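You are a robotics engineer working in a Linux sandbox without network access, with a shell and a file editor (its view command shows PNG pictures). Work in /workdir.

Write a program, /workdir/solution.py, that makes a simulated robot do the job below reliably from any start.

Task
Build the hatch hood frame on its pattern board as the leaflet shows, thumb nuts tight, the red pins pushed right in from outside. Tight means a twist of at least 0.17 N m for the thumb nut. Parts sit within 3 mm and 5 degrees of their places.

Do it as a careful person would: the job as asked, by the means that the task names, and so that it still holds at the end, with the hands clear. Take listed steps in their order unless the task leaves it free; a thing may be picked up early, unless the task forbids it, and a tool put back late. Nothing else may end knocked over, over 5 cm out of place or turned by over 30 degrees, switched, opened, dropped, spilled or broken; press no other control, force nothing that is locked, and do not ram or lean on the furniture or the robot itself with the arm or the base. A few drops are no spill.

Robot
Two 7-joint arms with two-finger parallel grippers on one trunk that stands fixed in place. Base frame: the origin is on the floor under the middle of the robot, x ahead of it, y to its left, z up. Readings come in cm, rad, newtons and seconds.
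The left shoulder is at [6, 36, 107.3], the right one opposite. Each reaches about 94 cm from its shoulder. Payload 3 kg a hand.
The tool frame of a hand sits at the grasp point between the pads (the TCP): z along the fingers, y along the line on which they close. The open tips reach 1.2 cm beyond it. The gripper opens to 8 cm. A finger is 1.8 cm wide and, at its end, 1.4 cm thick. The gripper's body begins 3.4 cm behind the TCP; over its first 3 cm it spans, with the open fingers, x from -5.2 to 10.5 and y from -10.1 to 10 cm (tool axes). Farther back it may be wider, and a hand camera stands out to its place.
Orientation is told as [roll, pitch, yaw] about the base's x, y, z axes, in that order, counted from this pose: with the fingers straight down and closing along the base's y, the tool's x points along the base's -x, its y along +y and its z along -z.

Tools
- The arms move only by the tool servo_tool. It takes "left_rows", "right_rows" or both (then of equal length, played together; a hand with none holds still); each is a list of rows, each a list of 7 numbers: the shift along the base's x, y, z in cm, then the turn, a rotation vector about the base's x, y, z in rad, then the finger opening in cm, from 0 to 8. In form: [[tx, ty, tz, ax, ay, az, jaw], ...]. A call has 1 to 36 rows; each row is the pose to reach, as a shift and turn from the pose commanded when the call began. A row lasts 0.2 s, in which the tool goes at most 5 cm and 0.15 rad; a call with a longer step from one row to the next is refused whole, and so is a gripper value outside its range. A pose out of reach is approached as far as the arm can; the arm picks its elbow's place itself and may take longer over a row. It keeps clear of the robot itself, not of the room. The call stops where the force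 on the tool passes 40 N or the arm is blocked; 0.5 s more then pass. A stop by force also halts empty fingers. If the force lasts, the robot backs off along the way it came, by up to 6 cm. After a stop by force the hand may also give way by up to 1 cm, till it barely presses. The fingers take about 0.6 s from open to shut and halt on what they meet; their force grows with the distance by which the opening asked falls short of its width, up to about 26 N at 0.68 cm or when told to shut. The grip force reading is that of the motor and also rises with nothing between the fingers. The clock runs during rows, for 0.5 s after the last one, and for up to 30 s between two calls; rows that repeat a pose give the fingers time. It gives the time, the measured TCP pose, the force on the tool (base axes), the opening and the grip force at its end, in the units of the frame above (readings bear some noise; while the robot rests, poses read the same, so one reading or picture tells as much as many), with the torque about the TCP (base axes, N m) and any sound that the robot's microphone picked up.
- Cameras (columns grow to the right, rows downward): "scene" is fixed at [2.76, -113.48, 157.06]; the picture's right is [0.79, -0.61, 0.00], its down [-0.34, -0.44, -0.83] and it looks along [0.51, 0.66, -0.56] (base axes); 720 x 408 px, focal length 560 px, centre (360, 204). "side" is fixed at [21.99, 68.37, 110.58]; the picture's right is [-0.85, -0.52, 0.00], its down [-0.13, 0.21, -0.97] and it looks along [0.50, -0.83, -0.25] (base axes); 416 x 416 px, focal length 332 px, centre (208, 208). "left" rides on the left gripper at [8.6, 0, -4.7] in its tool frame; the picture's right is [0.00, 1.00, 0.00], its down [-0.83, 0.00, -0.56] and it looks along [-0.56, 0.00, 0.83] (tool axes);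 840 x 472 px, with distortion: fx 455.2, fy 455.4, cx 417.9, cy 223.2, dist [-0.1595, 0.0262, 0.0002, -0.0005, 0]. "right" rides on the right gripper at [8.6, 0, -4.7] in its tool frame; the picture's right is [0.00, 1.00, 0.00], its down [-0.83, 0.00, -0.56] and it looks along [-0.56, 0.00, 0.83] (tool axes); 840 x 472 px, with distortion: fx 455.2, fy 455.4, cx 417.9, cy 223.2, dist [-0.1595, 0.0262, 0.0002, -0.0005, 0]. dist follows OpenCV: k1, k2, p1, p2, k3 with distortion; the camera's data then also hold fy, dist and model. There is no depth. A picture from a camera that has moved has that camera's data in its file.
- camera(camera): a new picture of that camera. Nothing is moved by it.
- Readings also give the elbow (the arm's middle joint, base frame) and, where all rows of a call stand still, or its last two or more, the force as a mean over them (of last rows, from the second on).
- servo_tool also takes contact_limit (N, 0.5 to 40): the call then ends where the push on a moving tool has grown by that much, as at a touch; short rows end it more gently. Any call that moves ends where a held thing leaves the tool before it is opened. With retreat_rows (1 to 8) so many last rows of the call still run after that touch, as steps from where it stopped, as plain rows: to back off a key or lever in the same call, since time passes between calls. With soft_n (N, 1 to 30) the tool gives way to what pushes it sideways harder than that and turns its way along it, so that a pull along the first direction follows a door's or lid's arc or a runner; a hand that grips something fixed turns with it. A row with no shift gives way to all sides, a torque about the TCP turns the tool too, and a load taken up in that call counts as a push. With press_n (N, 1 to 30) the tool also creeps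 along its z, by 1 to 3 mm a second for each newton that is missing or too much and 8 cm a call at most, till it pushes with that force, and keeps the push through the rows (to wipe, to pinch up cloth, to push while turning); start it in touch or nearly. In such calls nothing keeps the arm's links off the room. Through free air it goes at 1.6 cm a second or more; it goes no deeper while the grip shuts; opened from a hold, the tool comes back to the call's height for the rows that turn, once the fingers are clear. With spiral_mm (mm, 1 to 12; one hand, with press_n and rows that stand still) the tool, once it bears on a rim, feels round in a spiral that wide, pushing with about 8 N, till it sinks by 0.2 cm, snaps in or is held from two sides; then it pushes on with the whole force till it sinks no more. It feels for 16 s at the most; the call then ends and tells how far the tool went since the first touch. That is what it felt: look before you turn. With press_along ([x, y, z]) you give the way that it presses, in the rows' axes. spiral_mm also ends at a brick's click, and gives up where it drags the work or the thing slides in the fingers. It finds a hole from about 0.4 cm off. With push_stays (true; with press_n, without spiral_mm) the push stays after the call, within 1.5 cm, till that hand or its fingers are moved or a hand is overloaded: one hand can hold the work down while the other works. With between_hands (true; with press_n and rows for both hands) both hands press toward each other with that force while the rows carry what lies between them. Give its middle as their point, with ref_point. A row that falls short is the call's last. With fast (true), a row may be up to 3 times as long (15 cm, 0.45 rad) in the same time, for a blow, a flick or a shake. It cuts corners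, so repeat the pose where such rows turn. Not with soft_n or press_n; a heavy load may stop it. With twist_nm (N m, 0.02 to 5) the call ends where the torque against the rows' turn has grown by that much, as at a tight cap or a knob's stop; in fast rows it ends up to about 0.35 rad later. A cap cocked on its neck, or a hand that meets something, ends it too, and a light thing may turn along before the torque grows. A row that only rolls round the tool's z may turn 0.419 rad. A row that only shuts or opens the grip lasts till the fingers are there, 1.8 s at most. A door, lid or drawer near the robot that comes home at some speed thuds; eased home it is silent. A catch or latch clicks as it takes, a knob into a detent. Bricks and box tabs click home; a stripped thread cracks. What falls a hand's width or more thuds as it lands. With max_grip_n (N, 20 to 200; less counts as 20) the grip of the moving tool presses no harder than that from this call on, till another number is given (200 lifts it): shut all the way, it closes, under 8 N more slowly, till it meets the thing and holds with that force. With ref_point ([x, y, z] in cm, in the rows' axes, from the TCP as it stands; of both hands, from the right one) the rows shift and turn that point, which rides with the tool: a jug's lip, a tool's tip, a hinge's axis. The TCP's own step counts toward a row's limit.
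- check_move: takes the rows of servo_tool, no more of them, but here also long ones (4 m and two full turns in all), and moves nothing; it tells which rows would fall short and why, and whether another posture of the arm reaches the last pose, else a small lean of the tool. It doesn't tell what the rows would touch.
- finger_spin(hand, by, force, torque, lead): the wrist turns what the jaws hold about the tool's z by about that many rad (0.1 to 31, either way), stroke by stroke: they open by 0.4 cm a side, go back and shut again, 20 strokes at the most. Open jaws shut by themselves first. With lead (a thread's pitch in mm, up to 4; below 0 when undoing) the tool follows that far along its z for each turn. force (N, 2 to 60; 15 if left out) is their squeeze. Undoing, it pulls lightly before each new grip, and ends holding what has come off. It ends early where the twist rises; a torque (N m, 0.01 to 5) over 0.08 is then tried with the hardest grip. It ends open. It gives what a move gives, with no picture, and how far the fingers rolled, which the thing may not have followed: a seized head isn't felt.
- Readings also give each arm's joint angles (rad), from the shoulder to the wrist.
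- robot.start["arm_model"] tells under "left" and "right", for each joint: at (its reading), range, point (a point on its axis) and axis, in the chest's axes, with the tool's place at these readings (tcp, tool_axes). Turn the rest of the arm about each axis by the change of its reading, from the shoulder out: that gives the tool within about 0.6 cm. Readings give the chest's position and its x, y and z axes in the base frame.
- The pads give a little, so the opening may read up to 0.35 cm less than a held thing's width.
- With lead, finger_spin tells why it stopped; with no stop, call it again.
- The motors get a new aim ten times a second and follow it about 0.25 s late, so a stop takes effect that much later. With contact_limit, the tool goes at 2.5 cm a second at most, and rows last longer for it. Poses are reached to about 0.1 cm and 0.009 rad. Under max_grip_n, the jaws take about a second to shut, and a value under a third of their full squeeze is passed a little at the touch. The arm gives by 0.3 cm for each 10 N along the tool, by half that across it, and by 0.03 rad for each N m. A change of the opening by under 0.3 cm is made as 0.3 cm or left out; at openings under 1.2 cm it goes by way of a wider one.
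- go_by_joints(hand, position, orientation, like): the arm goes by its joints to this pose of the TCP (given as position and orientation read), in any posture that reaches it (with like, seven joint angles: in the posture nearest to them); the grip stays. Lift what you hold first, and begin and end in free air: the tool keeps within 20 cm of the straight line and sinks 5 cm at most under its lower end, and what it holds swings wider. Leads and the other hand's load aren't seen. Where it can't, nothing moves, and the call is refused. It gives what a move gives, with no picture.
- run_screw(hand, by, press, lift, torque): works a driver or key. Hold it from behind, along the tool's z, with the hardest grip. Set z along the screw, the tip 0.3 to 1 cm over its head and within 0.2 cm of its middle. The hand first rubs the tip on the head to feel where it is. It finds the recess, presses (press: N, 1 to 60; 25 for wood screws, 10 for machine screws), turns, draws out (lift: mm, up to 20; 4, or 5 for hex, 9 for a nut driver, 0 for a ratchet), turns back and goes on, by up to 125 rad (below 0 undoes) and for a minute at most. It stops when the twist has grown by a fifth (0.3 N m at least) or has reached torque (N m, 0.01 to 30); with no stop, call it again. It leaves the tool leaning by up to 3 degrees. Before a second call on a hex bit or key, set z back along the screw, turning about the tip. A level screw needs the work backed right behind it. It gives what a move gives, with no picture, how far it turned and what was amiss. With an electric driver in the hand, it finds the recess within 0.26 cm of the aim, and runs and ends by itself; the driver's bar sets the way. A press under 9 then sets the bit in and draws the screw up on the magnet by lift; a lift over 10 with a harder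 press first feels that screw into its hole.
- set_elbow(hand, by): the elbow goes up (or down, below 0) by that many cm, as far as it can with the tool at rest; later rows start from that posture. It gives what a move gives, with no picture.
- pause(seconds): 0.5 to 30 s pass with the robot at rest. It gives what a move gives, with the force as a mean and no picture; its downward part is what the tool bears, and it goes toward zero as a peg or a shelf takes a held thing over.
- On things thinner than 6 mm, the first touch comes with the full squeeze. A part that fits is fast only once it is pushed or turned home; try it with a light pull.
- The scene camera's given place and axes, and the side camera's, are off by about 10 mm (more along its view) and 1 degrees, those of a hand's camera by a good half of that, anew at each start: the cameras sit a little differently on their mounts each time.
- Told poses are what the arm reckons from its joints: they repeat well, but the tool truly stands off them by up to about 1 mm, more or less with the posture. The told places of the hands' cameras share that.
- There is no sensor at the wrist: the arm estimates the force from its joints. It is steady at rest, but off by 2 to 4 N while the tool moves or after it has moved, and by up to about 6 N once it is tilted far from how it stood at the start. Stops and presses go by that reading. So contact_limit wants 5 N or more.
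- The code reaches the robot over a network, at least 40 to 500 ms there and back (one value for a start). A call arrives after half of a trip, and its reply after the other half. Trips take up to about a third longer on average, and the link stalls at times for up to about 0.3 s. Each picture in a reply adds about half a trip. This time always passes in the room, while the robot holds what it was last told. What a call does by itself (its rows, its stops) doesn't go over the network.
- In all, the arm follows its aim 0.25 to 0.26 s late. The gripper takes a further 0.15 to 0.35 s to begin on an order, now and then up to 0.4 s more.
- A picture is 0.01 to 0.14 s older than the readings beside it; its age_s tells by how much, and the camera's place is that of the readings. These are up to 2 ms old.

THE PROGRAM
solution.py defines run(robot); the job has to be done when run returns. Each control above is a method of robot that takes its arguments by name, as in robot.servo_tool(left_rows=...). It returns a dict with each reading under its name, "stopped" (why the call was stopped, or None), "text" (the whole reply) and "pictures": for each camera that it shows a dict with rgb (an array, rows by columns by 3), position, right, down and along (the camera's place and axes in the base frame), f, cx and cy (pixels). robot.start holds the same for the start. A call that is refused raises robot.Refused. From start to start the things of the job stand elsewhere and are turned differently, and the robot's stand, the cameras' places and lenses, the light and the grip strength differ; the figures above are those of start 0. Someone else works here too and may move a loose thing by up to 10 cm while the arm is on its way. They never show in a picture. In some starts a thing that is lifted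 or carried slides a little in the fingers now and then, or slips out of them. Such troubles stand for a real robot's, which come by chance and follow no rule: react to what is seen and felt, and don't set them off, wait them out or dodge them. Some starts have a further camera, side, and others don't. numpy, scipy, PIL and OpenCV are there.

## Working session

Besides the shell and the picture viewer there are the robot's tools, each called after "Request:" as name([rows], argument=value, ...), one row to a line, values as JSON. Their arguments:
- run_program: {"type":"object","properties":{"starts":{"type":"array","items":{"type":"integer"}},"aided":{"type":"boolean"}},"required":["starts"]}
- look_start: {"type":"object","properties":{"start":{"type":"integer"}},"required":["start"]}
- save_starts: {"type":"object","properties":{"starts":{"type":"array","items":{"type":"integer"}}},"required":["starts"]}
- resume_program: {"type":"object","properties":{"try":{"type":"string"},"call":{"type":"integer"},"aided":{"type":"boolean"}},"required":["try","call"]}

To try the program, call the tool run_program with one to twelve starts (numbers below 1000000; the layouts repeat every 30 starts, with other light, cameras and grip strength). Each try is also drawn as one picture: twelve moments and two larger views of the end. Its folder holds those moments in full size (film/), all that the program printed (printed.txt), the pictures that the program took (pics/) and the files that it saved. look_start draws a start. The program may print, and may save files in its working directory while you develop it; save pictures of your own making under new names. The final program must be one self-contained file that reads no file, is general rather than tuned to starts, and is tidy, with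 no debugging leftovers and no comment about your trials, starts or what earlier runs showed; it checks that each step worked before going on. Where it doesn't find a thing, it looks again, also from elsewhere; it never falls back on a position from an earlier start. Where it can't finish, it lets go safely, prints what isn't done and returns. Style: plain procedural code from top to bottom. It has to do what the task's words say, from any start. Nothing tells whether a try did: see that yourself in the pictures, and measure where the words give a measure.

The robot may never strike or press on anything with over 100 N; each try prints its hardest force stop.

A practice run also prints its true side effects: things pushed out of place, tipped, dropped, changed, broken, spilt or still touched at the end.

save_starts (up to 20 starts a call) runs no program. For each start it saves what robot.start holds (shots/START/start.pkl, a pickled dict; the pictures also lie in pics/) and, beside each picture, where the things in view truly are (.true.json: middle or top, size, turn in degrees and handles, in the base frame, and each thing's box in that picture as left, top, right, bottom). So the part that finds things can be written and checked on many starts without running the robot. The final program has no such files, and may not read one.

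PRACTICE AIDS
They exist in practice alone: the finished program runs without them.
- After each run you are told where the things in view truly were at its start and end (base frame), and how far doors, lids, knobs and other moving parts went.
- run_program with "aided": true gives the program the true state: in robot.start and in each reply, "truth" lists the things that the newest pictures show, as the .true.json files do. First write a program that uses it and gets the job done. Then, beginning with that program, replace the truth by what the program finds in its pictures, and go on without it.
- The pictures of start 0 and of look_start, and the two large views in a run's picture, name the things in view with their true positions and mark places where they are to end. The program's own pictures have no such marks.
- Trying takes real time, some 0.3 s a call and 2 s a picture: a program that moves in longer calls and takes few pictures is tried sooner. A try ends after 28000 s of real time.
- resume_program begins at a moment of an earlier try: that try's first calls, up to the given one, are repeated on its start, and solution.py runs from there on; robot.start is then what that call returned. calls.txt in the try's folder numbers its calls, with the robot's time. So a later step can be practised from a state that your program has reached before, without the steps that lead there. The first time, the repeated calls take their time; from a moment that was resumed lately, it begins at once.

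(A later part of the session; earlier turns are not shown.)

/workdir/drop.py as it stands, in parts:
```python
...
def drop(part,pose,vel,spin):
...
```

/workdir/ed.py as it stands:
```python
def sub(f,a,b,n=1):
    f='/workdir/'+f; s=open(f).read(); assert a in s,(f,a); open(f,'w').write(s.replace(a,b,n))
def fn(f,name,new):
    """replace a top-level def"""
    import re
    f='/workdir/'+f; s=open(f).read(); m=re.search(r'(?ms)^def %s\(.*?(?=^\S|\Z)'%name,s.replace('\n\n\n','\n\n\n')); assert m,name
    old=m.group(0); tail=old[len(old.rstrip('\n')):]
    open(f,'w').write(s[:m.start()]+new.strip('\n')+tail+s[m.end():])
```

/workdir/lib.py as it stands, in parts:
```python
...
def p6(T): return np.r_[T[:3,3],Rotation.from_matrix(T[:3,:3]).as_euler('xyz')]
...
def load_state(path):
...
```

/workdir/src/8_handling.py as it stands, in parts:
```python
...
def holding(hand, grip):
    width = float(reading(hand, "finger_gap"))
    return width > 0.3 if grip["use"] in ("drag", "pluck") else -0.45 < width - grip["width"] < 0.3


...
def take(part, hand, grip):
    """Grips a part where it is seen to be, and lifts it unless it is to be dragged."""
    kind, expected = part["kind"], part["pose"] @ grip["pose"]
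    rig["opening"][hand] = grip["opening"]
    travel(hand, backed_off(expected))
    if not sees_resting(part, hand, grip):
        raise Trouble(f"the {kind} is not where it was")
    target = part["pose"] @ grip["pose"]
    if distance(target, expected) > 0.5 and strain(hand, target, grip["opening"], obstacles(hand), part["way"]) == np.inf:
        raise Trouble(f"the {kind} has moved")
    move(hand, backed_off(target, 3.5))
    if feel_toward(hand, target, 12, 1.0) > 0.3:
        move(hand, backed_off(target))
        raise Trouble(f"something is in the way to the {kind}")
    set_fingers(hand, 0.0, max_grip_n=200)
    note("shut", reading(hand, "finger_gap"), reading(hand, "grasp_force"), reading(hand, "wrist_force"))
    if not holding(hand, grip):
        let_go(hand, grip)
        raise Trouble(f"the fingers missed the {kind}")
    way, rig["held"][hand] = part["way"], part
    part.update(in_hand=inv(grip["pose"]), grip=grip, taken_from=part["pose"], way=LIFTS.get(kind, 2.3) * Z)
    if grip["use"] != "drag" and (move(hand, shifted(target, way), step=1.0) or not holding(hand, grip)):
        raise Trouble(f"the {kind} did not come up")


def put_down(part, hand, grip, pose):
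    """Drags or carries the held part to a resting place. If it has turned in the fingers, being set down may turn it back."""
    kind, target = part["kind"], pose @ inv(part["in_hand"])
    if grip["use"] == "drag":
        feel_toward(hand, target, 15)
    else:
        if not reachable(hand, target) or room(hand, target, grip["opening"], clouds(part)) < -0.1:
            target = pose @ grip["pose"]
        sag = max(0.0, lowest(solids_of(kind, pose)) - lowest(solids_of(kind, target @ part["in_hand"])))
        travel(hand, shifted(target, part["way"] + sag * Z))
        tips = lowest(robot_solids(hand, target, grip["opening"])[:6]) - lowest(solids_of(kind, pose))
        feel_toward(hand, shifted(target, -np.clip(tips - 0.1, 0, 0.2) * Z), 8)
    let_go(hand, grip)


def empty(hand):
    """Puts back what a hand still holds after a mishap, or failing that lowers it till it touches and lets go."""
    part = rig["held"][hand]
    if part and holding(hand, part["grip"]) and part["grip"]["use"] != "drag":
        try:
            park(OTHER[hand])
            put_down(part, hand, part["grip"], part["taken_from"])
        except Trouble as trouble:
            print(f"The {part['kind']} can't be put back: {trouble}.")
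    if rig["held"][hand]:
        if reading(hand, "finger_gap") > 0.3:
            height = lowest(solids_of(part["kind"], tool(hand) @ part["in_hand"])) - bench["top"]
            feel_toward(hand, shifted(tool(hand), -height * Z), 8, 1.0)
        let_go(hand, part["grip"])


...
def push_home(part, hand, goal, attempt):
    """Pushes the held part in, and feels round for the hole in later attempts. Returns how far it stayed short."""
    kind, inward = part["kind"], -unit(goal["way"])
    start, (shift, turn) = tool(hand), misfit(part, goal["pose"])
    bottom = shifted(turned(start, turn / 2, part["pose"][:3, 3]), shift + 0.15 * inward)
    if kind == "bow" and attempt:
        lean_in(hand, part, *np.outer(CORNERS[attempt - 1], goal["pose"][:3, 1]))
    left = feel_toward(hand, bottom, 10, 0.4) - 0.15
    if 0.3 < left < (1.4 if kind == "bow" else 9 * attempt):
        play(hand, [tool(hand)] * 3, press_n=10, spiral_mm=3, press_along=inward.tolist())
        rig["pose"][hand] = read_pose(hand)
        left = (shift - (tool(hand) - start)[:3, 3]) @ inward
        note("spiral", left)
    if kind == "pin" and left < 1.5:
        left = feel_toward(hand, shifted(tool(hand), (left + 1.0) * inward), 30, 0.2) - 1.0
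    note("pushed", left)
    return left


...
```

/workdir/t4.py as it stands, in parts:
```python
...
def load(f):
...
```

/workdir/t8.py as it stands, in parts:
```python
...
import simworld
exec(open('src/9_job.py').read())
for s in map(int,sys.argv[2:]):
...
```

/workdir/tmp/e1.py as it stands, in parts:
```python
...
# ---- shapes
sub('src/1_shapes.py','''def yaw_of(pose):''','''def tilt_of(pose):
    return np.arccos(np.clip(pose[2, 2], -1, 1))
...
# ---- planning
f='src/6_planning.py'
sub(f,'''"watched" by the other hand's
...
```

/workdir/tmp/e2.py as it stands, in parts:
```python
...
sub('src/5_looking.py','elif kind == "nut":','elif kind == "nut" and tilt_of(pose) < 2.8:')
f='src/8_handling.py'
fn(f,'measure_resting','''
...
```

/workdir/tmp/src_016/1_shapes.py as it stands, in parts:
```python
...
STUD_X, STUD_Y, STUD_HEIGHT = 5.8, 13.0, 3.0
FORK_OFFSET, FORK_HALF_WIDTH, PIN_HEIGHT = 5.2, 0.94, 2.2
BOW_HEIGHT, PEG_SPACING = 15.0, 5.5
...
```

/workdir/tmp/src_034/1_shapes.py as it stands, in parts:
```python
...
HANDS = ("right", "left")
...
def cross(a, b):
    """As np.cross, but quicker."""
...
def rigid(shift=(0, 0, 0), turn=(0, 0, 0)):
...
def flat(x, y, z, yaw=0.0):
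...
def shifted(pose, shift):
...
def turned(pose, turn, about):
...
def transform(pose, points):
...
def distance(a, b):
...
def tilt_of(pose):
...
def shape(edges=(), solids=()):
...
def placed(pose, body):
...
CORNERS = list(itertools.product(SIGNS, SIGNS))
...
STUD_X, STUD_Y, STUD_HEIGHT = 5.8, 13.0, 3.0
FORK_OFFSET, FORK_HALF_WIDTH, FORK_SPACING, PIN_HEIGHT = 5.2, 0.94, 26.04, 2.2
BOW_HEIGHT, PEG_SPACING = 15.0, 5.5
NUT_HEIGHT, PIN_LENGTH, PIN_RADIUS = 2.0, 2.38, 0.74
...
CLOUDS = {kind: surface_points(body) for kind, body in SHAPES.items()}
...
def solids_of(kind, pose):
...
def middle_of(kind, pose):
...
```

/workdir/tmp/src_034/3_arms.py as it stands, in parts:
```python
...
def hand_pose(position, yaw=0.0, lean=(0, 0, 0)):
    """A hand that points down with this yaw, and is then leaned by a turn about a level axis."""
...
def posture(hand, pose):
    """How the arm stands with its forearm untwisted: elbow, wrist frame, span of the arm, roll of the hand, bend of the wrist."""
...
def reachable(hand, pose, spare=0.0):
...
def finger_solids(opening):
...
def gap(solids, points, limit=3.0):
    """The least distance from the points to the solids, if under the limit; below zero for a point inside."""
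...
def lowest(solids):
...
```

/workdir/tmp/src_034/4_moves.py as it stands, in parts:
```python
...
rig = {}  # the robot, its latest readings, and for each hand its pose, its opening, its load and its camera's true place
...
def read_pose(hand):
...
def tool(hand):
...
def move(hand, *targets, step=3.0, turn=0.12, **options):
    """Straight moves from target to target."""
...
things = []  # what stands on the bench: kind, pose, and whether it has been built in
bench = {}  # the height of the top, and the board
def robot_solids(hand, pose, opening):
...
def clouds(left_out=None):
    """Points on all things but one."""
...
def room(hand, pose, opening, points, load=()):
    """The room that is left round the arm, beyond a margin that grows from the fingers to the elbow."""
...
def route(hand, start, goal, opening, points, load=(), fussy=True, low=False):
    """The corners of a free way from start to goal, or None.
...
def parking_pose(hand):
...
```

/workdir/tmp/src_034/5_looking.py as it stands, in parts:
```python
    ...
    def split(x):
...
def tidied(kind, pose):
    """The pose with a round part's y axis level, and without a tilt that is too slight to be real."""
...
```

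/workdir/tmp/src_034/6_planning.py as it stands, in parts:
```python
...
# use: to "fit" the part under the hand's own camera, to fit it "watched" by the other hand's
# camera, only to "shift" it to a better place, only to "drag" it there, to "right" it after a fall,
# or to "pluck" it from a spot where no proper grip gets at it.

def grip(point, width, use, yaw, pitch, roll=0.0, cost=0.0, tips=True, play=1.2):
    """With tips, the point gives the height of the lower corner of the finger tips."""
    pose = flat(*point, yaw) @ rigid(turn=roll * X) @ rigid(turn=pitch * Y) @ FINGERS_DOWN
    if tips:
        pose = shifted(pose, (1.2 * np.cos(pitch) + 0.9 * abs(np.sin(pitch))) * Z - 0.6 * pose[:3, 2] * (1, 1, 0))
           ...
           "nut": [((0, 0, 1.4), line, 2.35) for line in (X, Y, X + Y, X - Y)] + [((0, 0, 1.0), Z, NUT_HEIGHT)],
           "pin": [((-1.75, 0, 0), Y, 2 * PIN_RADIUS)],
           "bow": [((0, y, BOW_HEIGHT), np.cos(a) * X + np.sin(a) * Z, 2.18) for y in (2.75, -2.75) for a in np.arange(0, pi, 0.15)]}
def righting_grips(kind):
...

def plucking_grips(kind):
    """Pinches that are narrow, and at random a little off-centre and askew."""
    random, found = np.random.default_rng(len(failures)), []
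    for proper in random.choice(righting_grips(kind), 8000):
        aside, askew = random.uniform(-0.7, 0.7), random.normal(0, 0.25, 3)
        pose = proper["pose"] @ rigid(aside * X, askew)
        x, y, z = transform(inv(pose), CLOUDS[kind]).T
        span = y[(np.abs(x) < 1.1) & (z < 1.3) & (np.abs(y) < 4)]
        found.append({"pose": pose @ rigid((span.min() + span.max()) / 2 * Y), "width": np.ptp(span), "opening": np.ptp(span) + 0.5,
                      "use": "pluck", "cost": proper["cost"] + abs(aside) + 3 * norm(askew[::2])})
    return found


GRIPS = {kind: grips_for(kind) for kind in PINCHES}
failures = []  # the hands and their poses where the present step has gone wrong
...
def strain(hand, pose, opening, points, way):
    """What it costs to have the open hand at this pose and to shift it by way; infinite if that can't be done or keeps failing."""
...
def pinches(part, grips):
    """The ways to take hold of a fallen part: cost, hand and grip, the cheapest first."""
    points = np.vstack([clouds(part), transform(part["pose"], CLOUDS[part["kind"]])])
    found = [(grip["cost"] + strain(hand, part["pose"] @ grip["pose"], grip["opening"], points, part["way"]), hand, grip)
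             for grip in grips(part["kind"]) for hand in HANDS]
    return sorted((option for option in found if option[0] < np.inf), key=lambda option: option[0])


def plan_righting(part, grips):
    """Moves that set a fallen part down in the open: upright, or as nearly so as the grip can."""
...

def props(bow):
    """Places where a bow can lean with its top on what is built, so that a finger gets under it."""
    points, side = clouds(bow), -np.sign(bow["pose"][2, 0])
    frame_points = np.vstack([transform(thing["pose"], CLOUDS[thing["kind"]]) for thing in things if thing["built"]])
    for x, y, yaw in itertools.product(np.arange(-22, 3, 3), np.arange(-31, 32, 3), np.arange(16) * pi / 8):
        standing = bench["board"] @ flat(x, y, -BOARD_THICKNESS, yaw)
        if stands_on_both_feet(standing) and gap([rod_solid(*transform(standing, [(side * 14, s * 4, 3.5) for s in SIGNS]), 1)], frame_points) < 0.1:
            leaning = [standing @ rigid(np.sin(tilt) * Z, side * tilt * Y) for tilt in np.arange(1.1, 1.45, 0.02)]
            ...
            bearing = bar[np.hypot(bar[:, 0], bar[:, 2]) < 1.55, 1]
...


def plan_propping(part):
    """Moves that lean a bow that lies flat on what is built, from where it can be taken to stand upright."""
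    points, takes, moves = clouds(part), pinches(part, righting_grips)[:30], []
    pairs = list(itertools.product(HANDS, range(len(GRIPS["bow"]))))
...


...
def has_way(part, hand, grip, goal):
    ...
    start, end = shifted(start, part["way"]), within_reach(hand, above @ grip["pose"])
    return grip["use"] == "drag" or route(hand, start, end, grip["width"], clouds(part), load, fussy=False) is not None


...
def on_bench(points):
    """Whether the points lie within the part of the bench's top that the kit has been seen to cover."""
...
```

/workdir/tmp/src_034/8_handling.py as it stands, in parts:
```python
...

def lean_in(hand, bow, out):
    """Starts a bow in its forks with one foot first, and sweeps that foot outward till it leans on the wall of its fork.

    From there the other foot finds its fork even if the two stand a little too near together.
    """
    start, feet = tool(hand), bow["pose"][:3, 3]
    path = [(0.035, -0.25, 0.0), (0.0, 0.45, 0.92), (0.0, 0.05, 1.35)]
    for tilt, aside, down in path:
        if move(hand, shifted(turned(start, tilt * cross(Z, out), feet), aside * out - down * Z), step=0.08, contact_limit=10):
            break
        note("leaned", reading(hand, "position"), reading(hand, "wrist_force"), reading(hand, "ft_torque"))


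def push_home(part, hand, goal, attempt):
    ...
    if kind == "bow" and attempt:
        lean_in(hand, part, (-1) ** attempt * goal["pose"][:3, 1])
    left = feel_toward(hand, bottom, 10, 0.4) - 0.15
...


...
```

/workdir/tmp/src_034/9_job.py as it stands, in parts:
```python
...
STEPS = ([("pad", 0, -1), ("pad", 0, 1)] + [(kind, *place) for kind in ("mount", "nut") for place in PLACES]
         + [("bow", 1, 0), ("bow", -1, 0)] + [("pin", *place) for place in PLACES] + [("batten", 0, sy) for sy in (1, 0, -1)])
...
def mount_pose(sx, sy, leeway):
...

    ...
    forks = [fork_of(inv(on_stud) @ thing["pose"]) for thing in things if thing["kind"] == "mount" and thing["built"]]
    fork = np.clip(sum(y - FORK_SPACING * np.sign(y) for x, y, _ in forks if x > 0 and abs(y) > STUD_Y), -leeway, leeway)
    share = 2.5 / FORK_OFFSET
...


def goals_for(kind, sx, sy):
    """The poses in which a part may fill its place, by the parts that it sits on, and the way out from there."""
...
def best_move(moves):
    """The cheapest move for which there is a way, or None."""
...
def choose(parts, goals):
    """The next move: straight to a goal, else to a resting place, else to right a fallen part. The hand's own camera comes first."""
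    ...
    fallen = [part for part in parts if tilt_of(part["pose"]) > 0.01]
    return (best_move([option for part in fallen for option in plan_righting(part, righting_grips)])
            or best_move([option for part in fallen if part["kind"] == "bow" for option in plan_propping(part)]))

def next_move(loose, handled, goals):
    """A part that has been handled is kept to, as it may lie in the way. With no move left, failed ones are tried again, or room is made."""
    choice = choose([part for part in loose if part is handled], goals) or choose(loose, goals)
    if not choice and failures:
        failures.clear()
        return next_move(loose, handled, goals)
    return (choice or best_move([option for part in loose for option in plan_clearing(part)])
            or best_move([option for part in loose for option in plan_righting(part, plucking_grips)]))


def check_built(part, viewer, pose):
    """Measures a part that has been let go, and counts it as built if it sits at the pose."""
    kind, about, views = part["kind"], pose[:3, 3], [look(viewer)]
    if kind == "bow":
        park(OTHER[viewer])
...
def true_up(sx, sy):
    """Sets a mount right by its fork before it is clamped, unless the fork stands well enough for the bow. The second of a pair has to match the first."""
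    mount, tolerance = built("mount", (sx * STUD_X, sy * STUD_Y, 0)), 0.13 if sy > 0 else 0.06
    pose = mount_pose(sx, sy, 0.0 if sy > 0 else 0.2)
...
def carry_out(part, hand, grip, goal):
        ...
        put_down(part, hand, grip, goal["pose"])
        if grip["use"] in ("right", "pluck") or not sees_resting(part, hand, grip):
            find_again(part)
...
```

```bash
cd /workdir; export OMP_NUM_THREADS=1 OPENBLAS_NUM_THREADS=1; python - <<'E'
from ed import *
fn('src/8_handling.py','lean_in','''
def lean_in(hand, bow, out):
    """Starts a bow in its forks with one foot first, and sweeps that foot outward till it leans on the wall of its fork.

    From there the other foot finds its fork even if the two stand a little too near together.
    """
    start, feet = tool(hand), bow["pose"][:3, 3]
    for tilt, aside, down in ((0.035, -0.25, 0.0), (0.0, 0.45, 0.92), (0.0, 0.05, 1.35)):
        if move(hand, shifted(turned(start, tilt * cross(Z, out), feet), aside * out - down * Z), step=0.08, contact_limit=10):
            break
''')
sub('src/8_handling.py','''lean_in(hand, part, *np.outer(CORNERS[attempt - 1], goal["pose"][:3, 1]))''','''lean_in(hand, part, (-1) ** attempt * goal["pose"][:3, 1])''')
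sub('src/1_shapes.py','FORK_OFFSET, FORK_HALF_WIDTH, FORK_SPACING, PIN_HEIGHT = 5.2, 0.94, 26.04, 2.2','FORK_OFFSET, FORK_HALF_WIDTH, PIN_HEIGHT = 5.2, 0.94, 2.2')
sub('src/9_job.py','y - FORK_SPACING * np.sign(y)','y - 2 * STUD_Y * np.sign(y)')
sub('src/9_job.py','0.13 if sy > 0 else 0.06','0.13 if sy > 0 else 0.055')
sub('src/6_planning.py','''"pin": [((-1.75, 0, 0), Y, 2 * PIN_RADIUS)],''','''"pin": [((-1.75, 0, 0), Y, 2 * PIN_RADIUS), ((-1.75, 0, 0), Z, 2 * PIN_RADIUS)],''')
E
cat > chain.py <<'E'
from drop import *
import lib
D=[]
with open('tmp/drops.pkl','rb') as f:
    while True:
        try: D.append(pickle.load(f))
        except EOFError: break
def chain(i,limit=7):
    st,k,pose,res=D[i]; load_state(st); n=int(st.split('/s')[-1]); failures.clear(); part=things[k]; part['pose']=pose
    rig['pose']={h:parking_pose(h) for h in HANDS}
    goals=[{**g,'final':1} for g in goals_for(*STEPS[n])]; t=time.time(); o='%d %s %s %s:'%(i,st,part['kind'],p6(inv(bench['board'])@pose).round(1))
    for step in range(limit):
        c=next_move([part],part,goals)
        if not c: o+=' NONE'; break
        p,h,g,goal=c
        if 'final' in goal: o+=' done'; break
        new=goal['pose']
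        if g['use'] in('right','pluck'): new=tidied(p['kind'],drop(p,shifted(new,0.02*Z),np.zeros(3),np.zeros(3)))
        p['pose']=new; q=p6(inv(bench['board'])@new)
        o+=' %s%s/%s(%.0f,%.0f,t%.1f)'%('' if p is part else p['kind']+'-',g['use'],h[0],q[0],q[1],tilt_of(new))
    print(o,'%.0fs'%(time.time()-t),flush=True)
if __name__=='__main__':
    if sys.argv[1][0].isdigit(): I=map(int,sys.argv[1:])
    else: I=[i for i,d in enumerate(D) if d[3] in sys.argv[2].split(',') and STEPS[int(d[0].split('/s')[-1])][0]==sys.argv[1]]
    for i in I: chain(i)
E
timeout 560 python chain.py pin NONE,pluck,clear,right
```

```text
3 034_start49/s12 pin [-21.5 -18.6  -0.5   0.    0.   -2. ]: pin-fit/r(-19,-27,t0.0) shift/r(-18,23,t0.0) done 9s
24 034_start50/s12 pin [-14.3 -11.9  -0.5   0.    0.    1.5]: NONE 13s
25 034_start50/s12 pin [ -9.7 -27.7  -0.5   0.    0.    1.2]: batten-fit/r(-9,-37,t0.0) shift/r(-18,23,t0.0) done 18s
26 034_start50/s12 pin [-12.2 -26.4  -0.5   0.    0.   -0.6]: batten-fit/r(-9,-34,t0.0) pluck/r(-12,-29,t0.0) shift/r(-18,23,t0.0) done 36s
37 034_start45/s13 pin [  8.7 -17.6   0.1  -0.   -0.2   2.4]: NONE 12s
38 034_start45/s13 pin [ -6.5 -23.    1.4  -1.9  -1.6   0. ]: pluck/r(-19,-17,t1.6) right/r(-18,-19,t0.0) shift/r(-19,-27,t0.0) done 33s
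41 034_start44/s15 pin [-16.2  -4.6  -0.5   0.    0.    0.8]: pluck/l(-19,-6,t0.0) fit/l(-18,23,t0.0) done 21s
45 034_start43/s13 pin [  5.4 -17.8  -0.5   0.    0.    3. ]: batten-fit/r(-0,-24,t0.0) NONE 12s
46 034_start43/s13 pin [ -8.9 -24.3  -0.5   0.    0.    1.7]: pluck/r(-18,-24,t0.0) done 15s
47 034_start43/s13 pin [  1.4 -17.9  -0.5   0.    0.    0. ]: batten-fit/r(-0,-24,t0.0) NONE 13s
55 034_start47/s13 pin [ -3.9 -25.3   0.3   0.   -0.3  -2.2]: pluck/r(-18,-18,t0.0) shift/r(-14,-40,t0.0) done 18s
58 034_start47/s13 pin [  8.  -17.6   0.1   0.   -0.2   2.5]: NONE 10s
59 034_start47/s13 pin [  5.4 -17.8   0.1   0.   -0.2   1.9]: pluck/r(-14,-40,t0.0) done 14s
79 034_start47/s13 pin [-11.3 -22.9   0.1   0.   -0.2   0.8]: pluck/r(-18,-18,t0.0) shift/r(-14,-40,t0.0) done 18s
82 034_start47/s14 pin [-27.8 -11.5   1.4  -1.4  -1.6   0. ]: right/l(-19,4,t0.0) shift/l(-19,23,t0.0) done 9s
96 034_start50/s13 pin [-11.6 -25.6  -0.5   0.    0.    1.7]: batten-fit/r(-9,-34,t0.0) pluck/r(-17,-26,t0.0) done 30s/workdir/chain.py:25: UserWarning: Gimbal lock detected. Setting third angle to zero since it is not possible to uniquely determine all angles.
  for i in I: chain(i)
```

```bash
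cd /workdir; export OMP_NUM_THREADS=1 OPENBLAS_NUM_THREADS=1; python - <<'E'
from ed import *
sub('src/6_planning.py','''"pin": [((-1.75, 0, 0), Y, 2 * PIN_RADIUS), ((-1.75, 0, 0), Z, 2 * PIN_RADIUS)],''','''"pin": [((-1.75, 0, 0), line, 2 * PIN_RADIUS) for line in (Y, Z, Y + Z, Y - Z)] + [((-0.09, 0, 0), X, 4.93)],''')
fn('src/6_planning.py','plucking_grips','''
def plucking_grips(kind):
    """Pinches that are narrow, and at random off-centre and askew."""
    random, found = np.random.default_rng(len(failures)), []
    for proper in random.choice(righting_grips(kind), 20000):
        aside, askew = random.uniform(-0.7, 0.7), random.normal(0, random.uniform(0.1, 0.5), 3)
        pose = proper["pose"] @ rigid(aside * X, askew)
        x, y, z = transform(inv(pose), CLOUDS[kind]).T
        span = y[(np.abs(x) < 1.1) & (z < 1.3) & (np.abs(y) < 4)]
        if len(span) > 9:
            found.append({"pose": pose @ rigid((span.min() + span.max()) / 2 * Y), "width": np.ptp(span), "opening": np.ptp(span) + 0.5,
                          "use": "pluck", "cost": proper["cost"] + abs(aside) + 3 * norm(askew[::2])})
    return found
''')
E
timeout 560 python -W ignore chain.py 24 37 45 47 58
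```

```text
24 034_start50/s12 pin [-14.3 -11.9  -0.5   0.    0.    1.5]: NONE 34s
37 034_start45/s13 pin [  8.7 -17.6   0.1  -0.   -0.2   2.4]: NONE 24s
45 034_start43/s13 pin [  5.4 -17.8  -0.5   0.    0.    3. ]: batten-fit/r(-0,-24,t0.0) pluck/r(5,-20,t0.0) shift/r(-19,-18,t0.0) done 39s
47 034_start43/s13 pin [  1.4 -17.9  -0.5   0.    0.    0. ]: batten-fit/r(-0,-24,t0.0) NONE 33s
58 034_start47/s13 pin [  8.  -17.6   0.1   0.   -0.2   2.5]: NONE 25s
```

```bash
cd /workdir; export OMP_NUM_THREADS=1 OPENBLAS_NUM_THREADS=1; cat > t66.py <<'E'
from chain import *
from collections import Counter
for i in map(int,sys.argv[1:]):
    st,k,pose,res=D[i]; load_state(st); part=things[k]; part['pose']=pose; kind=part['kind']
    if i in(45,47):
        b=min((t for t in things if t['kind']=='batten'),key=lambda t:distance(t['pose'],pose)); b['pose']=bench['board']@flat(0,-24,-1.2)
    P=transform(pose,CLOUDS[kind]); top=middle_of(kind,pose); top[2]=P[:,2].max()
    pts=clouds(part); ok=[]
    for h in HANDS:
      for yaw in np.arange(16)*pi/8:
        for a in (0,0.3,0.6,0.9,1.1):
          for az in np.arange(12)*pi/6 if a else [0]:
            H=hand_pose(top,yaw,a*np.array([np.cos(az),np.sin(az),0])); H=shifted(H,(top[2]-lowest(robot_solids(h,H,0)[:6]))*Z)
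            if reachable(h,H) and room(h,H,0,pts)>0: ok.append((h[0],round(yaw,1),a,round(az,1)))
    print(i,st,len(ok),ok[:14])
    G=plucking_grips(kind); c=Counter(); pts=np.vstack([pts,P])
    for g in G:
        H=pose@g['pose']
        for h in HANDS:
            if not reachable(h,H): c['unreach']+=1; continue
            S=robot_solids(h,H,g['opening'])
            c['fingers' if min(gap(S[:6],pts),lowest(S[:6])-74.0)<0.05 else 'body' if room(h,H,g['opening'],pts)<0 else 'rest' if strain(h,H,g['opening'],pts,part['way'])==np.inf else 'ok']+=1
    print(c)
E
timeout 560 python -W ignore t66.py 24 37 47 58
```

```text
24 034_start50/s12 1 [('l', np.float64(3.5), 0.9, np.float64(4.7))]
Counter({'unreach': 34475, 'fingers': 5523, 'body': 2})
37 034_start45/s13 17 [('r', np.float64(0.4), 0.3, np.float64(5.8)), ('r', np.float64(0.4), 0.6, np.float64(0.0)), ('r', np.float64(0.4), 0.6, np.float64(5.8)), ('r', np.float64(0.8), 0.3, np.float64(0.0)), ('r', np.float64(0.8), 0.6, np.float64(0.0)), ('r', np.float64(0.8), 0.6, np.float64(5.8)), ('r', np.float64(1.2), 0.6, np.float64(5.8)), ('r', np.float64(1.6), 0.6, np.float64(5.8)), ('r', np.float64(2.0), 0.3, np.float64(5.8)), ('r', np.float64(2.0), 0.6, np.float64(5.8)), ('r', np.float64(2.4), 0.6, np.float64(0.0)), ('r', np.float64(4.3), 0.9, np.float64(5.8)), ('r', np.float64(4.7), 0.3, np.float64(5.2)), ('r', np.float64(4.7), 0.6, np.float64(5.8))]
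Counter({'unreach': 38154, 'fingers': 1843, 'body': 3})
47 034_start43/s13 37 [('r', np.float64(0.0), 0.3, np.float64(0.0)), ('r', np.float64(0.0), 0.3, np.float64(0.5)), ('r', np.float64(0.0), 0.3, np.float64(1.0)), ('r', np.float64(0.4), 0.3, np.float64(0.0)), ('r', np.float64(0.4), 0.3, np.float64(0.5)), ('r', np.float64(0.4), 0.3, np.float64(1.0)), ('r', np.float64(0.4), 0.6, np.float64(5.8)), ('r', np.float64(0.8), 0.3, np.float64(0.0)), ('r', np.float64(0.8), 0.3, np.float64(0.5)), ('r', np.float64(0.8), 0.3, np.float64(1.0)), ('r', np.float64(1.2), 0.3, np.float64(0.0)), ('r', np.float64(1.2), 0.3, np.float64(0.5)), ('r', np.float64(1.2), 0.3, np.float64(1.0)), ('r', np.float64(1.6), 0.3, np.float64(0.0))]
Counter({'unreach': 36972, 'fingers': 3026, 'body': 2})
58 034_start47/s13 18 [('r', np.float64(0.4), 0.3, np.float64(0.0)), ('r', np.float64(0.4), 0.3, np.float64(5.8)), ('r', np.float64(0.4), 0.6, np.float64(5.8)), ('r', np.float64(0.8), 0.3, np.float64(5.8)), ('r', np.float64(0.8), 0.6, np.float64(0.0)), ('r', np.float64(0.8), 0.6, np.float64(5.8)), ('r', np.float64(1.2), 0.3, np.float64(5.8)), ('r', np.float64(1.6), 0.3, np.float64(5.8)), ('r', np.float64(1.6), 0.6, np.float64(5.8)), ('r', np.float64(2.0), 0.3, np.float64(5.8)), ('r', np.float64(2.0), 0.6, np.float64(5.8)), ('r', np.float64(2.4), 0.6, np.float64(0.0)), ('r', np.float64(4.3), 0.9, np.float64(5.8)), ('r', np.float64(4.7), 0.3, np.float64(5.8))]
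Counter({'unreach': 38035, 'fingers': 1957, 'body': 8})
```

```bash
cd /workdir; export OMP_NUM_THREADS=1 OPENBLAS_NUM_THREADS=1; python - <<'E'
from ed import *
P='src/6_planning.py'
sub(P,'''# camera, only to "shift" it to a better place, only to "drag" it there, to "right" it after a fall,
# or to "pluck" it from a spot where no proper grip gets at it.
''','''# camera, only to "shift" it to a better place, only to "drag" it there, to "right" it after a fall,
# or to "pluck" or "push" it from a spot where no proper grip gets at it.

SLIDING = ("drag", "push")
RANDOM = np.random.default_rng(0)

''')
fn(P,'plucking_grips','''
def plucking_grips(part):
    """Pinches from above that are narrow, and at random off-centre and askew."""
    kind, found = part["kind"], []
    for proper in RANDOM.choice([grip for grip in righting_grips(kind) if (part["pose"] @ grip["pose"])[2, 2] < -0.3], 12000):
        aside, askew = RANDOM.uniform(-0.7, 0.7), RANDOM.normal(0, RANDOM.uniform(0.1, 0.5), 3)
        pose = proper["pose"] @ rigid(aside * X, askew)
        x, y, z = transform(inv(pose), CLOUDS[kind]).T
        span = y[(np.abs(x) < 1.1) & (z < 1.3) & (np.abs(y) < 4)]
        if len(span) > 9:
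            found.append({"pose": pose @ rigid((span.min() + span.max()) / 2 * Y), "width": np.ptp(span), "opening": np.ptp(span) + 0.5,
                          "use": "pluck", "cost": proper["cost"] + abs(aside) + 3 * norm(askew[::2])})
    return found
''')
sub(P,'''for grip in grips(part["kind"]) for hand in HANDS]''','''for grip in grips for hand in HANDS]''')
sub(P,'''pinches(part, righting_grips)[:30]''','''pinches(part, righting_grips("bow"))[:30]''')
sub(P,'''def props(bow):''','''def plan_plucking(part):
    return plan_righting(part, plucking_grips(part))


def plan_pushing(part):
    """Moves in which the shut fingers come down behind a part, and push it a little way toward the open."""
    kind, pose, points, moves = part["kind"], part["pose"], clouds(part), []
    own, fingers = transform(pose, CLOUDS[kind]), shape(solids=finger_solids(0))
    bottom, top = own[:, 2].min(), own[:, 2].max()
    for angle in np.arange(12) * pi / 6 if kind != "bow" else ():
        way = transform(flat(0, 0, 0, angle), X)
        gaps = [gap(solids_of(kind, shifted(pose, length * way)), points[points[:, 2] > bottom + 0.25]) for length in (1, 2, 3, 4)]
        for _ in range(300 if min(gaps) > -0.1 and on_bench(own + 4 * way) else 0):
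            at, height = hand_pose(0 * Z, RANDOM.uniform(0, 2 * pi), RANDOM.normal(0, (0.45, 0.45, 0))), RANDOM.uniform(bottom, top - 0.15)
            aim = own[own[:, 2] > height].mean(0) - transform(at, 1.2 * Z)
            at = shifted(at, (*aim[:2], height - lowest(placed(at, fingers)["solids"])))
            while gap(placed(at, fingers)["solids"], own) < 0.1:
                at = shifted(at, -0.15 * way)
            cost = 5 * max(0.0, height + 0.7 - top) + 0.5 * (height - bottom) + 2 * at[2, 2] - 2 * gaps[-1]
            grip = {"pose": inv(pose) @ at, "width": 0.0, "opening": 0.0, "use": "push"}
            moves += [(cost + effort, part, hand, grip, {"pose": shifted(pose, 4 * way), "way": 0 * Z}) for hand in HANDS
                      if (effort := strain(hand, at, 0.0, points, 4 * way) + strain(hand, at, 0.0, points, 2 * way)) < np.inf]
    return moves


def props(bow):''')
sub(P,'''return grip["use"] == "drag" or route(''','''return grip["use"] in SLIDING or route(''')
H='src/8_handling.py'
sub(H,'''    return width > 0.3 if grip["use"] in ("drag", "pluck") else''','''    return width > 0.3 if grip["use"] in ("drag", "pluck") else''')
sub(H,'''and lifts it unless it is to be dragged.''','''and lifts it unless it is to slide.''')
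sub(H,'''if grip["use"] != "drag" and (move(''','''if grip["use"] not in SLIDING and (move(''')
sub(H,'''"""Drags or carries the held part''','''"""Slides or carries the held part''')
sub(H,'''    if grip["use"] == "drag":
        feel_toward''','''    if grip["use"] in SLIDING:
        feel_toward''')
sub(H,'''part["grip"]["use"] != "drag":''','''part["grip"]["use"] not in SLIDING:''')
J='src/9_job.py'
sub(J,'''plan_righting(part, righting_grips)]''','''plan_righting(part, righting_grips(part["kind"]))]''')
fn(J,'next_move','''
def next_move(loose, handled, goals):
    """A part that has been handled is kept to, as it may lie in the way.

    With no move left, failed ones are tried again, or room is made, or a part is got out of its corner.
    """
    choice = choose([part for part in loose if part is handled], goals) or choose(loose, goals)
    if not choice and len(failures) > 2:
        del failures[:-2]
        return next_move(loose, handled, goals)
    for planner in (plan_clearing, plan_plucking, plan_pushing) if len(failures) < 2 else (plan_clearing, plan_pushing, plan_plucking):
        choice = choice or best_move([option for part in loose for option in planner(part)])
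    return choice
''')
sub(J,'''if grip["use"] in ("right", "pluck") or not''','''if grip["use"] in ("right", "pluck", "push") or not''')
E
timeout 560 python -W ignore chain.py 24 37 45 47 58
```

```text
24 034_start50/s12 pin [-14.3 -11.9  -0.5   0.    0.    1.5]: push/l(-16,-15,t0.0) shift/r(-19,14,t0.0) done 77s
37 034_start45/s13 pin [  8.7 -17.6   0.1  -0.   -0.2   2.4]: push/r(5,-18,t0.2) pluck/r(-14,-40,t0.0) done 80s
45 034_start43/s13 pin [  5.4 -17.8  -0.5   0.    0.    3. ]: batten-fit/r(-0,-24,t0.0) pluck/r(5,-20,t0.0) shift/r(-19,-18,t0.0) done 51s
47 034_start43/s13 pin [  1.4 -17.9  -0.5   0.    0.    0. ]: batten-fit/r(-0,-24,t0.0) push/r(5,-20,t0.0) shift/r(-14,-40,t0.0) done 84s
58 034_start47/s13 pin [  8.  -17.6   0.1   0.   -0.2   2.5]: push/r(12,-18,t0.2) NONE 97s
```

```bash
cd /workdir; export OMP_NUM_THREADS=1 OPENBLAS_NUM_THREADS=1; (timeout 1100 python -W ignore chain.py nut NONE,pluck,clear > tmp/ch_nut.txt 2>&1; timeout 400 python -W ignore chain.py mount NONE,pluck,clear > tmp/ch_mount.txt 2>&1) > /dev/null 2>&1 &
cat exp/c_bow.py; grep -E "=====plan|TROUBLE|built|seated|found|CRASH|pushed|spiral|stroke " runs/034_start40/notes.txt | grep -v cand | cut -c1-200 | grep -v " stroke " | sed -n '8,40p;58,80p'
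```

```text
CHAOS={'bow':2}
def dev_run(robot):
    load_state(robot)
    n=sum(t['built'] for t in things)-1
    for k in range(n,12):
        build(*STEPS[k]); save_state('s%d'%(k+1))
    withdraw()
 100    278 p40 seated [-0.011  0.018  0.017] [-0.006 -0.003 -0.002]
 103    282 p41 built pad True [-0.035  0.03   0.004] [-0.006 -0.001  0.   ]
 103    282 p41 =====plan mount 1 1 right fit [5.14  0.    2.184 3.142 0.1   3.142] from [ 58.951 -56.807  74.002   0.      0.      0.2  ] to [59.227 10.041 74.002  0.     0.     2.356] False
 117    331 p43 =====plan mount 1 1 left watched [ 4.813  0.     2.398  3.142 -0.7   -0.   ] from [59.237 10.067 74.002  0.     0.     2.361] to [81.631  1.918 76.402  0.     0.     0.003] True
 145    391 p51 pushed 0.618
 145    391 p51 not seated 0.618 [-0.013 -0.011 -2.336] [-0.016 -0.002 -0.009]
 151    398 p54 TROUBLE the mount can't be fitted as it is held
 167    462 p58 found mount 0.549 [59.191 10.121 74.049 -0.003  0.005  2.357]
 167    462 p58 =====plan mount 1 1 left watched [ 4.813  0.     2.398  3.142 -0.7   -0.   ] from [59.186 10.122 74.002  0.     0.     2.357] to [81.631  1.918 76.402  0.     0.     0.003] True
 188    529 p66 pushed 1.353
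 188    529 p66 not seated 1.353 [ 0.015 -0.016 -2.34 ] [ 0.005 -0.004  0.   ]
 194    536 p69 TROUBLE the mount can't be fitted as it is held
 209    600 p73 found mount 0.558 [59.016 10.071 74.02  -0.002  0.003  2.366]
 209    600 p73 =====plan mount 1 1 left watched [ 4.813  0.     2.398  3.142 -0.7   -0.   ] from [59.012 10.072 74.002  0.     0.     2.366] to [81.631  1.918 76.402  0.     0.     0.003] True
 226    661 p79 pushed 0.112
 228    661 p81 seated [-0.05  -0.094 -0.084] [-0.006  0.002  0.005]
 231    666 p82 built mount True [-0.04  -0.072 -0.079] [-0.008  0.     0.014]
 231    666 p82 =====plan mount 1 -1 right fit [5.023 0.    2.312 3.142 0.3   3.142] from [ 63.661 -50.683  74.002   0.      0.      0.508] to [ 81.548 -24.047  76.402   0.      0.     -0.011] True
 245    702 p85 pushed 0.052
 246    702 p86 seated [ 0.03  -0.021 -0.122] [-0.005 -0.008  0.005]
 249    706 p87 built mount True [ 0.012 -0.039 -0.092] [-0.003 -0.005  0.007]
 249    706 p87 =====plan mount -1 1 right fit [ 5.26   0.     2.184  3.142 -0.1    3.142] from [ 77.527 -52.294  74.002   0.      0.      1.989] to [70.031  1.925 76.402  0.     0.     3.137] True
 263    738 p91 pushed 0.072
 264    738 p92 seated [-0.011  0.021 -0.073] [ 0.001 -0.     0.005]
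 267    743 p93 built mount True [ 0.013  0.028 -0.069] [ 0.002 -0.001  0.005]
 267    743 p93 =====plan mount -1 -1 right drag [ 4.964  0.243  2.799  3.142 -0.6   -0.8  ] from [ 87.291 -55.912  74.002   0.      0.      0.472] to [ 59.086 -51.05   74.002   0.      0.     -0.001]
 277    774 p95 =====plan mount -1 -1 right fit [5.14  0.    2.184 3.142 0.1   3.142] from [ 59.066 -50.885  74.002   0.      0.     -0.007] to [ 69.948 -24.05   76.402   0.      0.     -3.133] True
 291    807 p98 pushed 0.066
 292    807 p99 seated [-0.038 -0.022 -0.09 ] [-0.001  0.008 -0.003]
 295    812 p100 built mount True [-0.051 -0.017 -0.099] [-0.003  0.007 -0.002]
 299    834 p101 =====plan nut 1 1 left fit [ 0.     0.     1.9    3.142 -0.25  -0.393] from [55.378 -8.124 74.002  0.     0.     0.   ] to [81.614  1.938 77.702  0.     0.    -0.001] True
 310    856 p104 pushed -0.081
 311    856 p105 seated [-0.083  0.003  0.157] [ 0.006  0.013 -0.   ]
 696   1804 p133 not seated 0.583 [ 0.01  0.01 -1.  ] [ 0.003 -0.003  0.   ]
 703   1821 p135 spiral 0.1
 703   1821 p135 pushed 0.1
 704   1821 p136 seated [-0.099 -0.147 -0.044] [ 0.002  0.001 -0.   ]
 711   1837 p137 TROUBLE the fingers did not get round the nut
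 720   1867 p141 found nut 0.469 [ 69.054 -23.784  78.026   1.825   1.568  -1.912]
 720   1867 p141 CRASH Traceback (most recent call last):
    raise Trouble(f"no way was found to fit a {kind}")
<run_path>.Trouble: no way was found to fit a nut
```

```bash
cd /workdir; for s in 48 49; do echo == $s; grep -B9 -A1 "TROUBLE" runs/034_start$s/notes.txt | grep -v "cand\|anchor" | cut -c1-220; done
```

```text
== 48
 102    240 p41 measure pad 0.613 102 [-0.036 -0.056  0.014  0.007  0.003  0.002] near 0.61 far 0.61 colour 0.83
 102    240 p41 align [0.008 0.035 0.004] [-0.006 -0.002 -0.003]
 103    240 p41 !! servo_tool stopped in row 9 (left hand): the force on the tool changed by as much as was asked; the commanded pose now li []
 103    243 p41 feel True 1.421 [0.9 0.2 1.1]
 104    243 p41 !! servo_tool stopped in row 3 (left hand): the force on the tool changed by as much as was asked; the commanded pose now li []
 104    244 p41 feel True 1.283 [-1.5  0.7  0.6]
 105    244 p41 !! servo_tool stopped in row 3 (left hand): the force on the tool changed by as much as was asked; the commanded pose now li []
 105    246 p41 feel True 1.272 [-0.5 -0.6  0.6]
 105    246 p41 pushed 1.122
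 105    246 p41 TROUBLE the pad has slipped
 105    246 p41 truth [75.9, -24.0, 76.2]/-90.0 [75.9, 2.0, 76.2]/-90.0
== 49
 719   1577 p125 measure pin 0.663 124 [-0.082 -0.02  -0.042 -0.003  0.002 -0.02 ] near 0.66 far 0.66 colour 1.00
 719   1577 p125 align [-0.009 -0.081 -1.454] [-0.013  0.     0.015]
 721   1579 p126 measure pin 0.647 145 [ 0.109  0.025  0.183  0.001 -0.04  -0.002] near 0.65 far 0.66 colour 1.00
 721   1579 p126 align [ 0.084  0.108 -0.165] [ 0.032 -0.     0.024]
 723   1581 p127 measure pin 0.662 144 [ 0.03   0.038  0.079  0.002 -0.014  0.001] near 0.66 far 0.66 colour 1.00
 723   1581 p127 align [ 0.014  0.03  -0.087] [ 0.012 -0.     0.007]
 723   1581 p127 TROUBLE the pin can't be fitted as it is held
 723   1581 p127 truth [56.1, -15.8, 74.7]/170.0 [55.4, -22.8, 74.7]/-176.0 [56.8, -31.0, 74.7]/159.0 [87.0, 5.9, 78.4]/3.0
--
 759   1694 p136 STATE s13
 759   1694 p136 =====plan pin 1 -1 right fit [-1.984  0.     0.836  3.142 -0.4   -0.   ] from [ 56.877 -31.088  74.746   0.      0.      1.225] to [ 86.778 -25.083  78.606  -0.4     0.      1.553] True
 763   1707 p137 measure pin 0.559 160 [-0.02   0.025  0.003  0.     0.     0.001] near 0.56 far 0.56 colour 1.00
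 765   1708 p137 !! servo_tool stopped in row 5 (right hand): the force on the tool changed by as much as was asked; the commanded pose now l []
 765   1710 p137 feel True 0.792 [-1.1  0.   1.8]
 766   1710 p137 !! servo_tool stopped in row 2 (right hand): the force on the tool changed by as much as was asked; the commanded pose now l []
 766   1712 p137 feel True 0.691 [-0.8 -1.1  0.9]
 767   1712 p137 !! servo_tool stopped in row 2 (right hand): the force on the tool changed by as much as was asked; the commanded pose now l []
 767   1713 p137 feel True 0.642 [-0.8 -1.7  3. ]
 768   1714 p137 TROUBLE something is in the way to the pin
 768   1714 p137 truth [56.1, -15.8, 74.7]/170.0 [55.4, -22.8, 74.7]/-176.0 [56.8, -31.0, 74.7]/159.0 [86.8, 3.0, 78.5]/-8.0
--
 910   2039 p178 built batten True [0.003 0.003 0.157] [-0.001 -0.007  0.003]
 910   2039 p178 truth [71.9, -31.6, 74.5]/-84.0 [75.8, -11.0, 93.4]/90.0 [75.8, -5.5, 93.4]/-90.0
 910   2039 p178 STATE s18
 910   2039 p178 =====plan batten 0 -1 right fit [-4.619  0.     1.555  3.142  0.2    3.142] from [ 71.883 -31.753  74.006   0.      0.     -3.029] to [ 75.767 -16.6    92.906   0.      0.     -0.002] True
 912   2048 p179 measure batten 0.899 184 [-0.113 -0.02   0.091  0.     0.    -0.001] near 0.90 far 0.90 colour 1.00
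 914   2050 p179 !! servo_tool stopped in row 5 (right hand): the force on the tool changed by as much as was asked; the commanded pose now l []
 914   2052 p179 feel True 1.01 [-1.6 -1.3  1.1]
 915   2052 p179 !! servo_tool stopped in row 3 (right hand): the force on the tool changed by as much as was asked; the commanded pose now l []
 915   2053 p179 feel True 0.987 [-0.9 -1.2  0.1]
 916   2054 p179 TROUBLE something is in the way to the batten
 916   2054 p179 truth [71.9, -31.6, 74.5]/-84.0 [75.8, -11.0, 93.4]/90.0 [75.8, -5.5, 93.4]/-90.0
```

```bash
cd /workdir; export OMP_NUM_THREADS=1 OPENBLAS_NUM_THREADS=1; cat > t67.py <<'E'
from lib import *
L=pickle.load(open('runs/034_start49/log.pkl','rb'))
for c in (764,765,766,767,913,914,915):
    r=L[c][2]; print(c,r['right_position'],r['right_orientation'],r['right_wrist_force'],r['right_ft_torque'],r['right_elbow'],r['right_joint angles'],(r['stopped'] or '')[:400])
for st,c in (('s13',767),('s18',915)):
    load_state('034_start49/'+st); rig['readings'].update(L[c][2]); H=read_pose('right'); S=robot_solids('right',H,3.0)
    print(posture('right',H)[0])
    for t in things:
        P=transform(t['pose'],CLOUDS[t['kind']]); g=[gap([s],P,3) for s in S]
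        if min(g)<2: print(st,t['kind'],p6(t['pose']).round(1),[(k,round(x,2)) for k,x in enumerate(g) if x<2])
    print([round(lowest([s])-74,2) for s in S])
E
python t67.py; sed -n '/^ 9[12][0-9] /p' runs/034_start49/notes.txt | grep -E "plan|found"; grep -A3 "^ 768 .*truth" runs/034_start49/notes.txt | cut -c1-200;  grep -E "plan|found" runs/034_start49/notes.txt | grep -A2 "^ 759"
```

```text
764 [55.64, -34.19, 78.76] [-0.002, 0.4, -1.916] [-0.1, -0.9, 1.8] [0.07, 0.17, -0.14] [26.38, -34.29, 132.68] [0.122, 0.424, -0.096, 2.349, 1.115, 0.459, 0.916] 
765 [56.19, -33.2, 76.35] [0.007, 0.399, -1.915] [-1.1, 0.0, 1.8] [0.04, -0.07, 0.03] [28.3, -33.89, 131.08] [0.113, 0.501, -0.056, 2.302, 1.194, 0.419, 0.857] stopped in row 5 (right hand): the force on the tool changed by as much as was asked; the commanded pose now lies on the row's line, as far along as the tool got
766 [56.4, -33.1, 76.31] [0.019, 0.401, -1.913] [-0.8, -1.1, 0.9] [0.16, -0.09, 0.0] [28.41, -33.9, 131.0] [0.112, 0.504, -0.047, 2.299, 1.211, 0.407, 0.843] stopped in row 2 (right hand): the force on the tool changed by as much as was asked; the commanded pose now lies on the row's line, as far along as the tool got
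767 [56.54, -33.04, 76.3] [0.028, 0.401, -1.909] [-0.8, -1.7, 3.0] [0.18, -0.1, 0.15] [28.4, -33.91, 130.88] [0.11, 0.506, -0.044, 2.295, 1.22, 0.4, 0.834] stopped in row 2 (right hand): the force on the tool changed by as much as was asked; the commanded pose now lies on the row's line, as far along as the tool got
913 [77.2, -31.03, 78.97] [0.0, -0.201, -3.028] [-1.3, -1.8, 0.9] [0.23, -0.31, 0.09] [37.3, -38.9, 116.2] [-0.197, 1.058, 0.41, 1.189, -0.398, 1.178, -3.005] 
914 [76.72, -31.05, 76.56] [-0.009, -0.194, -3.025] [-1.6, -1.3, 1.1] [0.13, -0.16, 0.12] [37.48, -39.09, 115.5] [-0.202, 1.08, 0.407, 1.216, -0.407, 1.122, -3.004] stopped in row 5 (right hand): the force on the tool changed by as much as was asked; the commanded pose now lies on the row's line, as far along as the tool got
915 [76.7, -31.04, 76.54] [-0.014, -0.19, -3.019] [-0.9, -1.2, 0.1] [0.15, -0.21, 0.03] [37.4, -39.3, 115.61] [-0.208, 1.079, 0.41, 1.223, -0.405, 1.114, -3.009] stopped in row 3 (right hand): the force on the tool changed by as much as was asked; the commanded pose now lies on the row's line, as far along as the tool got
[ 27.344 -49.171 128.22 ]
s13 batten [ 74.1 -33.2  74.    0.    0.    0.1] [(0, np.float64(1.75))]
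s13 pin [ 56.9 -31.1  74.7   0.    0.    1.2] [(0, np.float64(1.17)), (1, np.float64(1.84)), (3, np.float64(0.41)), (4, np.float64(1.36))]
[np.float64(0.88), np.float64(2.41), np.float64(3.59), np.float64(0.77), np.float64(2.28), np.float64(3.44), np.float64(4.31), np.float64(6.77), np.float64(4.37), np.float64(10.65), np.float64(11.04), np.float64(10.48), np.float64(11.25), np.float64(9.61), np.float64(14.23), np.float64(13.55), np.float64(21.29), np.float64(29.25)]
[ 37.225 -33.897 116.641]
s18 board [ 75.8 -11.1  75.2   0.    0.   -0. ] [(3, np.float64(0.03)), (4, np.float64(1.72))]
s18 pad [ 75.7 -24.1  75.2   0.    0.   -0. ] [(4, np.float64(1.65))]
s18 batten [ 71.9 -31.8  74.    0.    0.   -3. ] [(0, np.float64(0.34)), (1, np.float64(1.8)), (3, np.float64(0.72)), (4, np.float64(1.93))]
s18 pin [ 86.8 -25.1  78.6  -0.4   0.    1.6] [(13, np.float64(0.65))]
s18 nut [ 81.6 -24.1  76.9   0.    0.   -0. ] [(6, np.float64(1.87))]
[np.float64(1.15), np.float64(2.79), np.float64(4.05), np.float64(1.21), np.float64(2.86), np.float64(4.13), np.float64(5.32), np.float64(8.18), np.float64(7.35), np.float64(11.5), np.float64(12.67), np.float64(12.29), np.float64(7.11), np.float64(4.46), np.float64(17.01), np.float64(19.11), np.float64(20.82), np.float64(25.22)]
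 910   2039 p178 =====plan batten 0 -1 right fit [-4.619  0.     1.555  3.142  0.2    3.142] from [ 71.883 -31.753  74.006   0.      0.     -3.029] to [ 75.767 -16.6    92.906   0.      0.     -0.002] True
 925   2108 p183 found batten 0.752 [ 71.963 -31.668  74.101   0.017   0.003   0.112]
 925   2108 p183 =====plan batten 0 -1 right fit [ 4.619 -0.     1.555  3.142  0.2   -0.   ] from [ 71.965 -31.677  74.006   0.      0.      0.112] to [ 75.767 -16.6    92.906   0.      0.      3.14 ] True
 768   1714 p137 truth [56.1, -15.8, 74.7]/170.0 [55.4, -22.8, 74.7]/-176.0 [56.8, -31.0, 74.7]/159.0 [86.8, 3.0, 78.5]/-8.0
 768   1714 p137 STATE t1714
 773   1730 p139   cand 0.511 352 411 1.0 True [ 56.853 -31.094  74.815  -0.01   -0.01    1.228]
 773   1730 p139   cand 0.217 337 411 0.875 True [ 56.817 -31.107  74.99   -0.023   0.116   1.474]
 759   1694 p136 =====plan pin 1 -1 right fit [-1.984  0.     0.836  3.142 -0.4   -0.   ] from [ 56.877 -31.088  74.746   0.      0.      1.225] to [ 86.778 -25.083  78.606  -0.4     0.      1.553] True
 777   1748 p141 found pin 0.525 [ 56.852 -31.093  74.783  -0.007  -0.004   1.229]
 777   1748 p141 =====plan pin 1 -1 right fit [-1.984  0.     0.836  3.142 -0.4   -0.   ] from [ 56.852 -31.093  74.746   0.      0.      1.229] to [ 86.778 -25.083  78.606  -0.4     0.      1.553] True
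```

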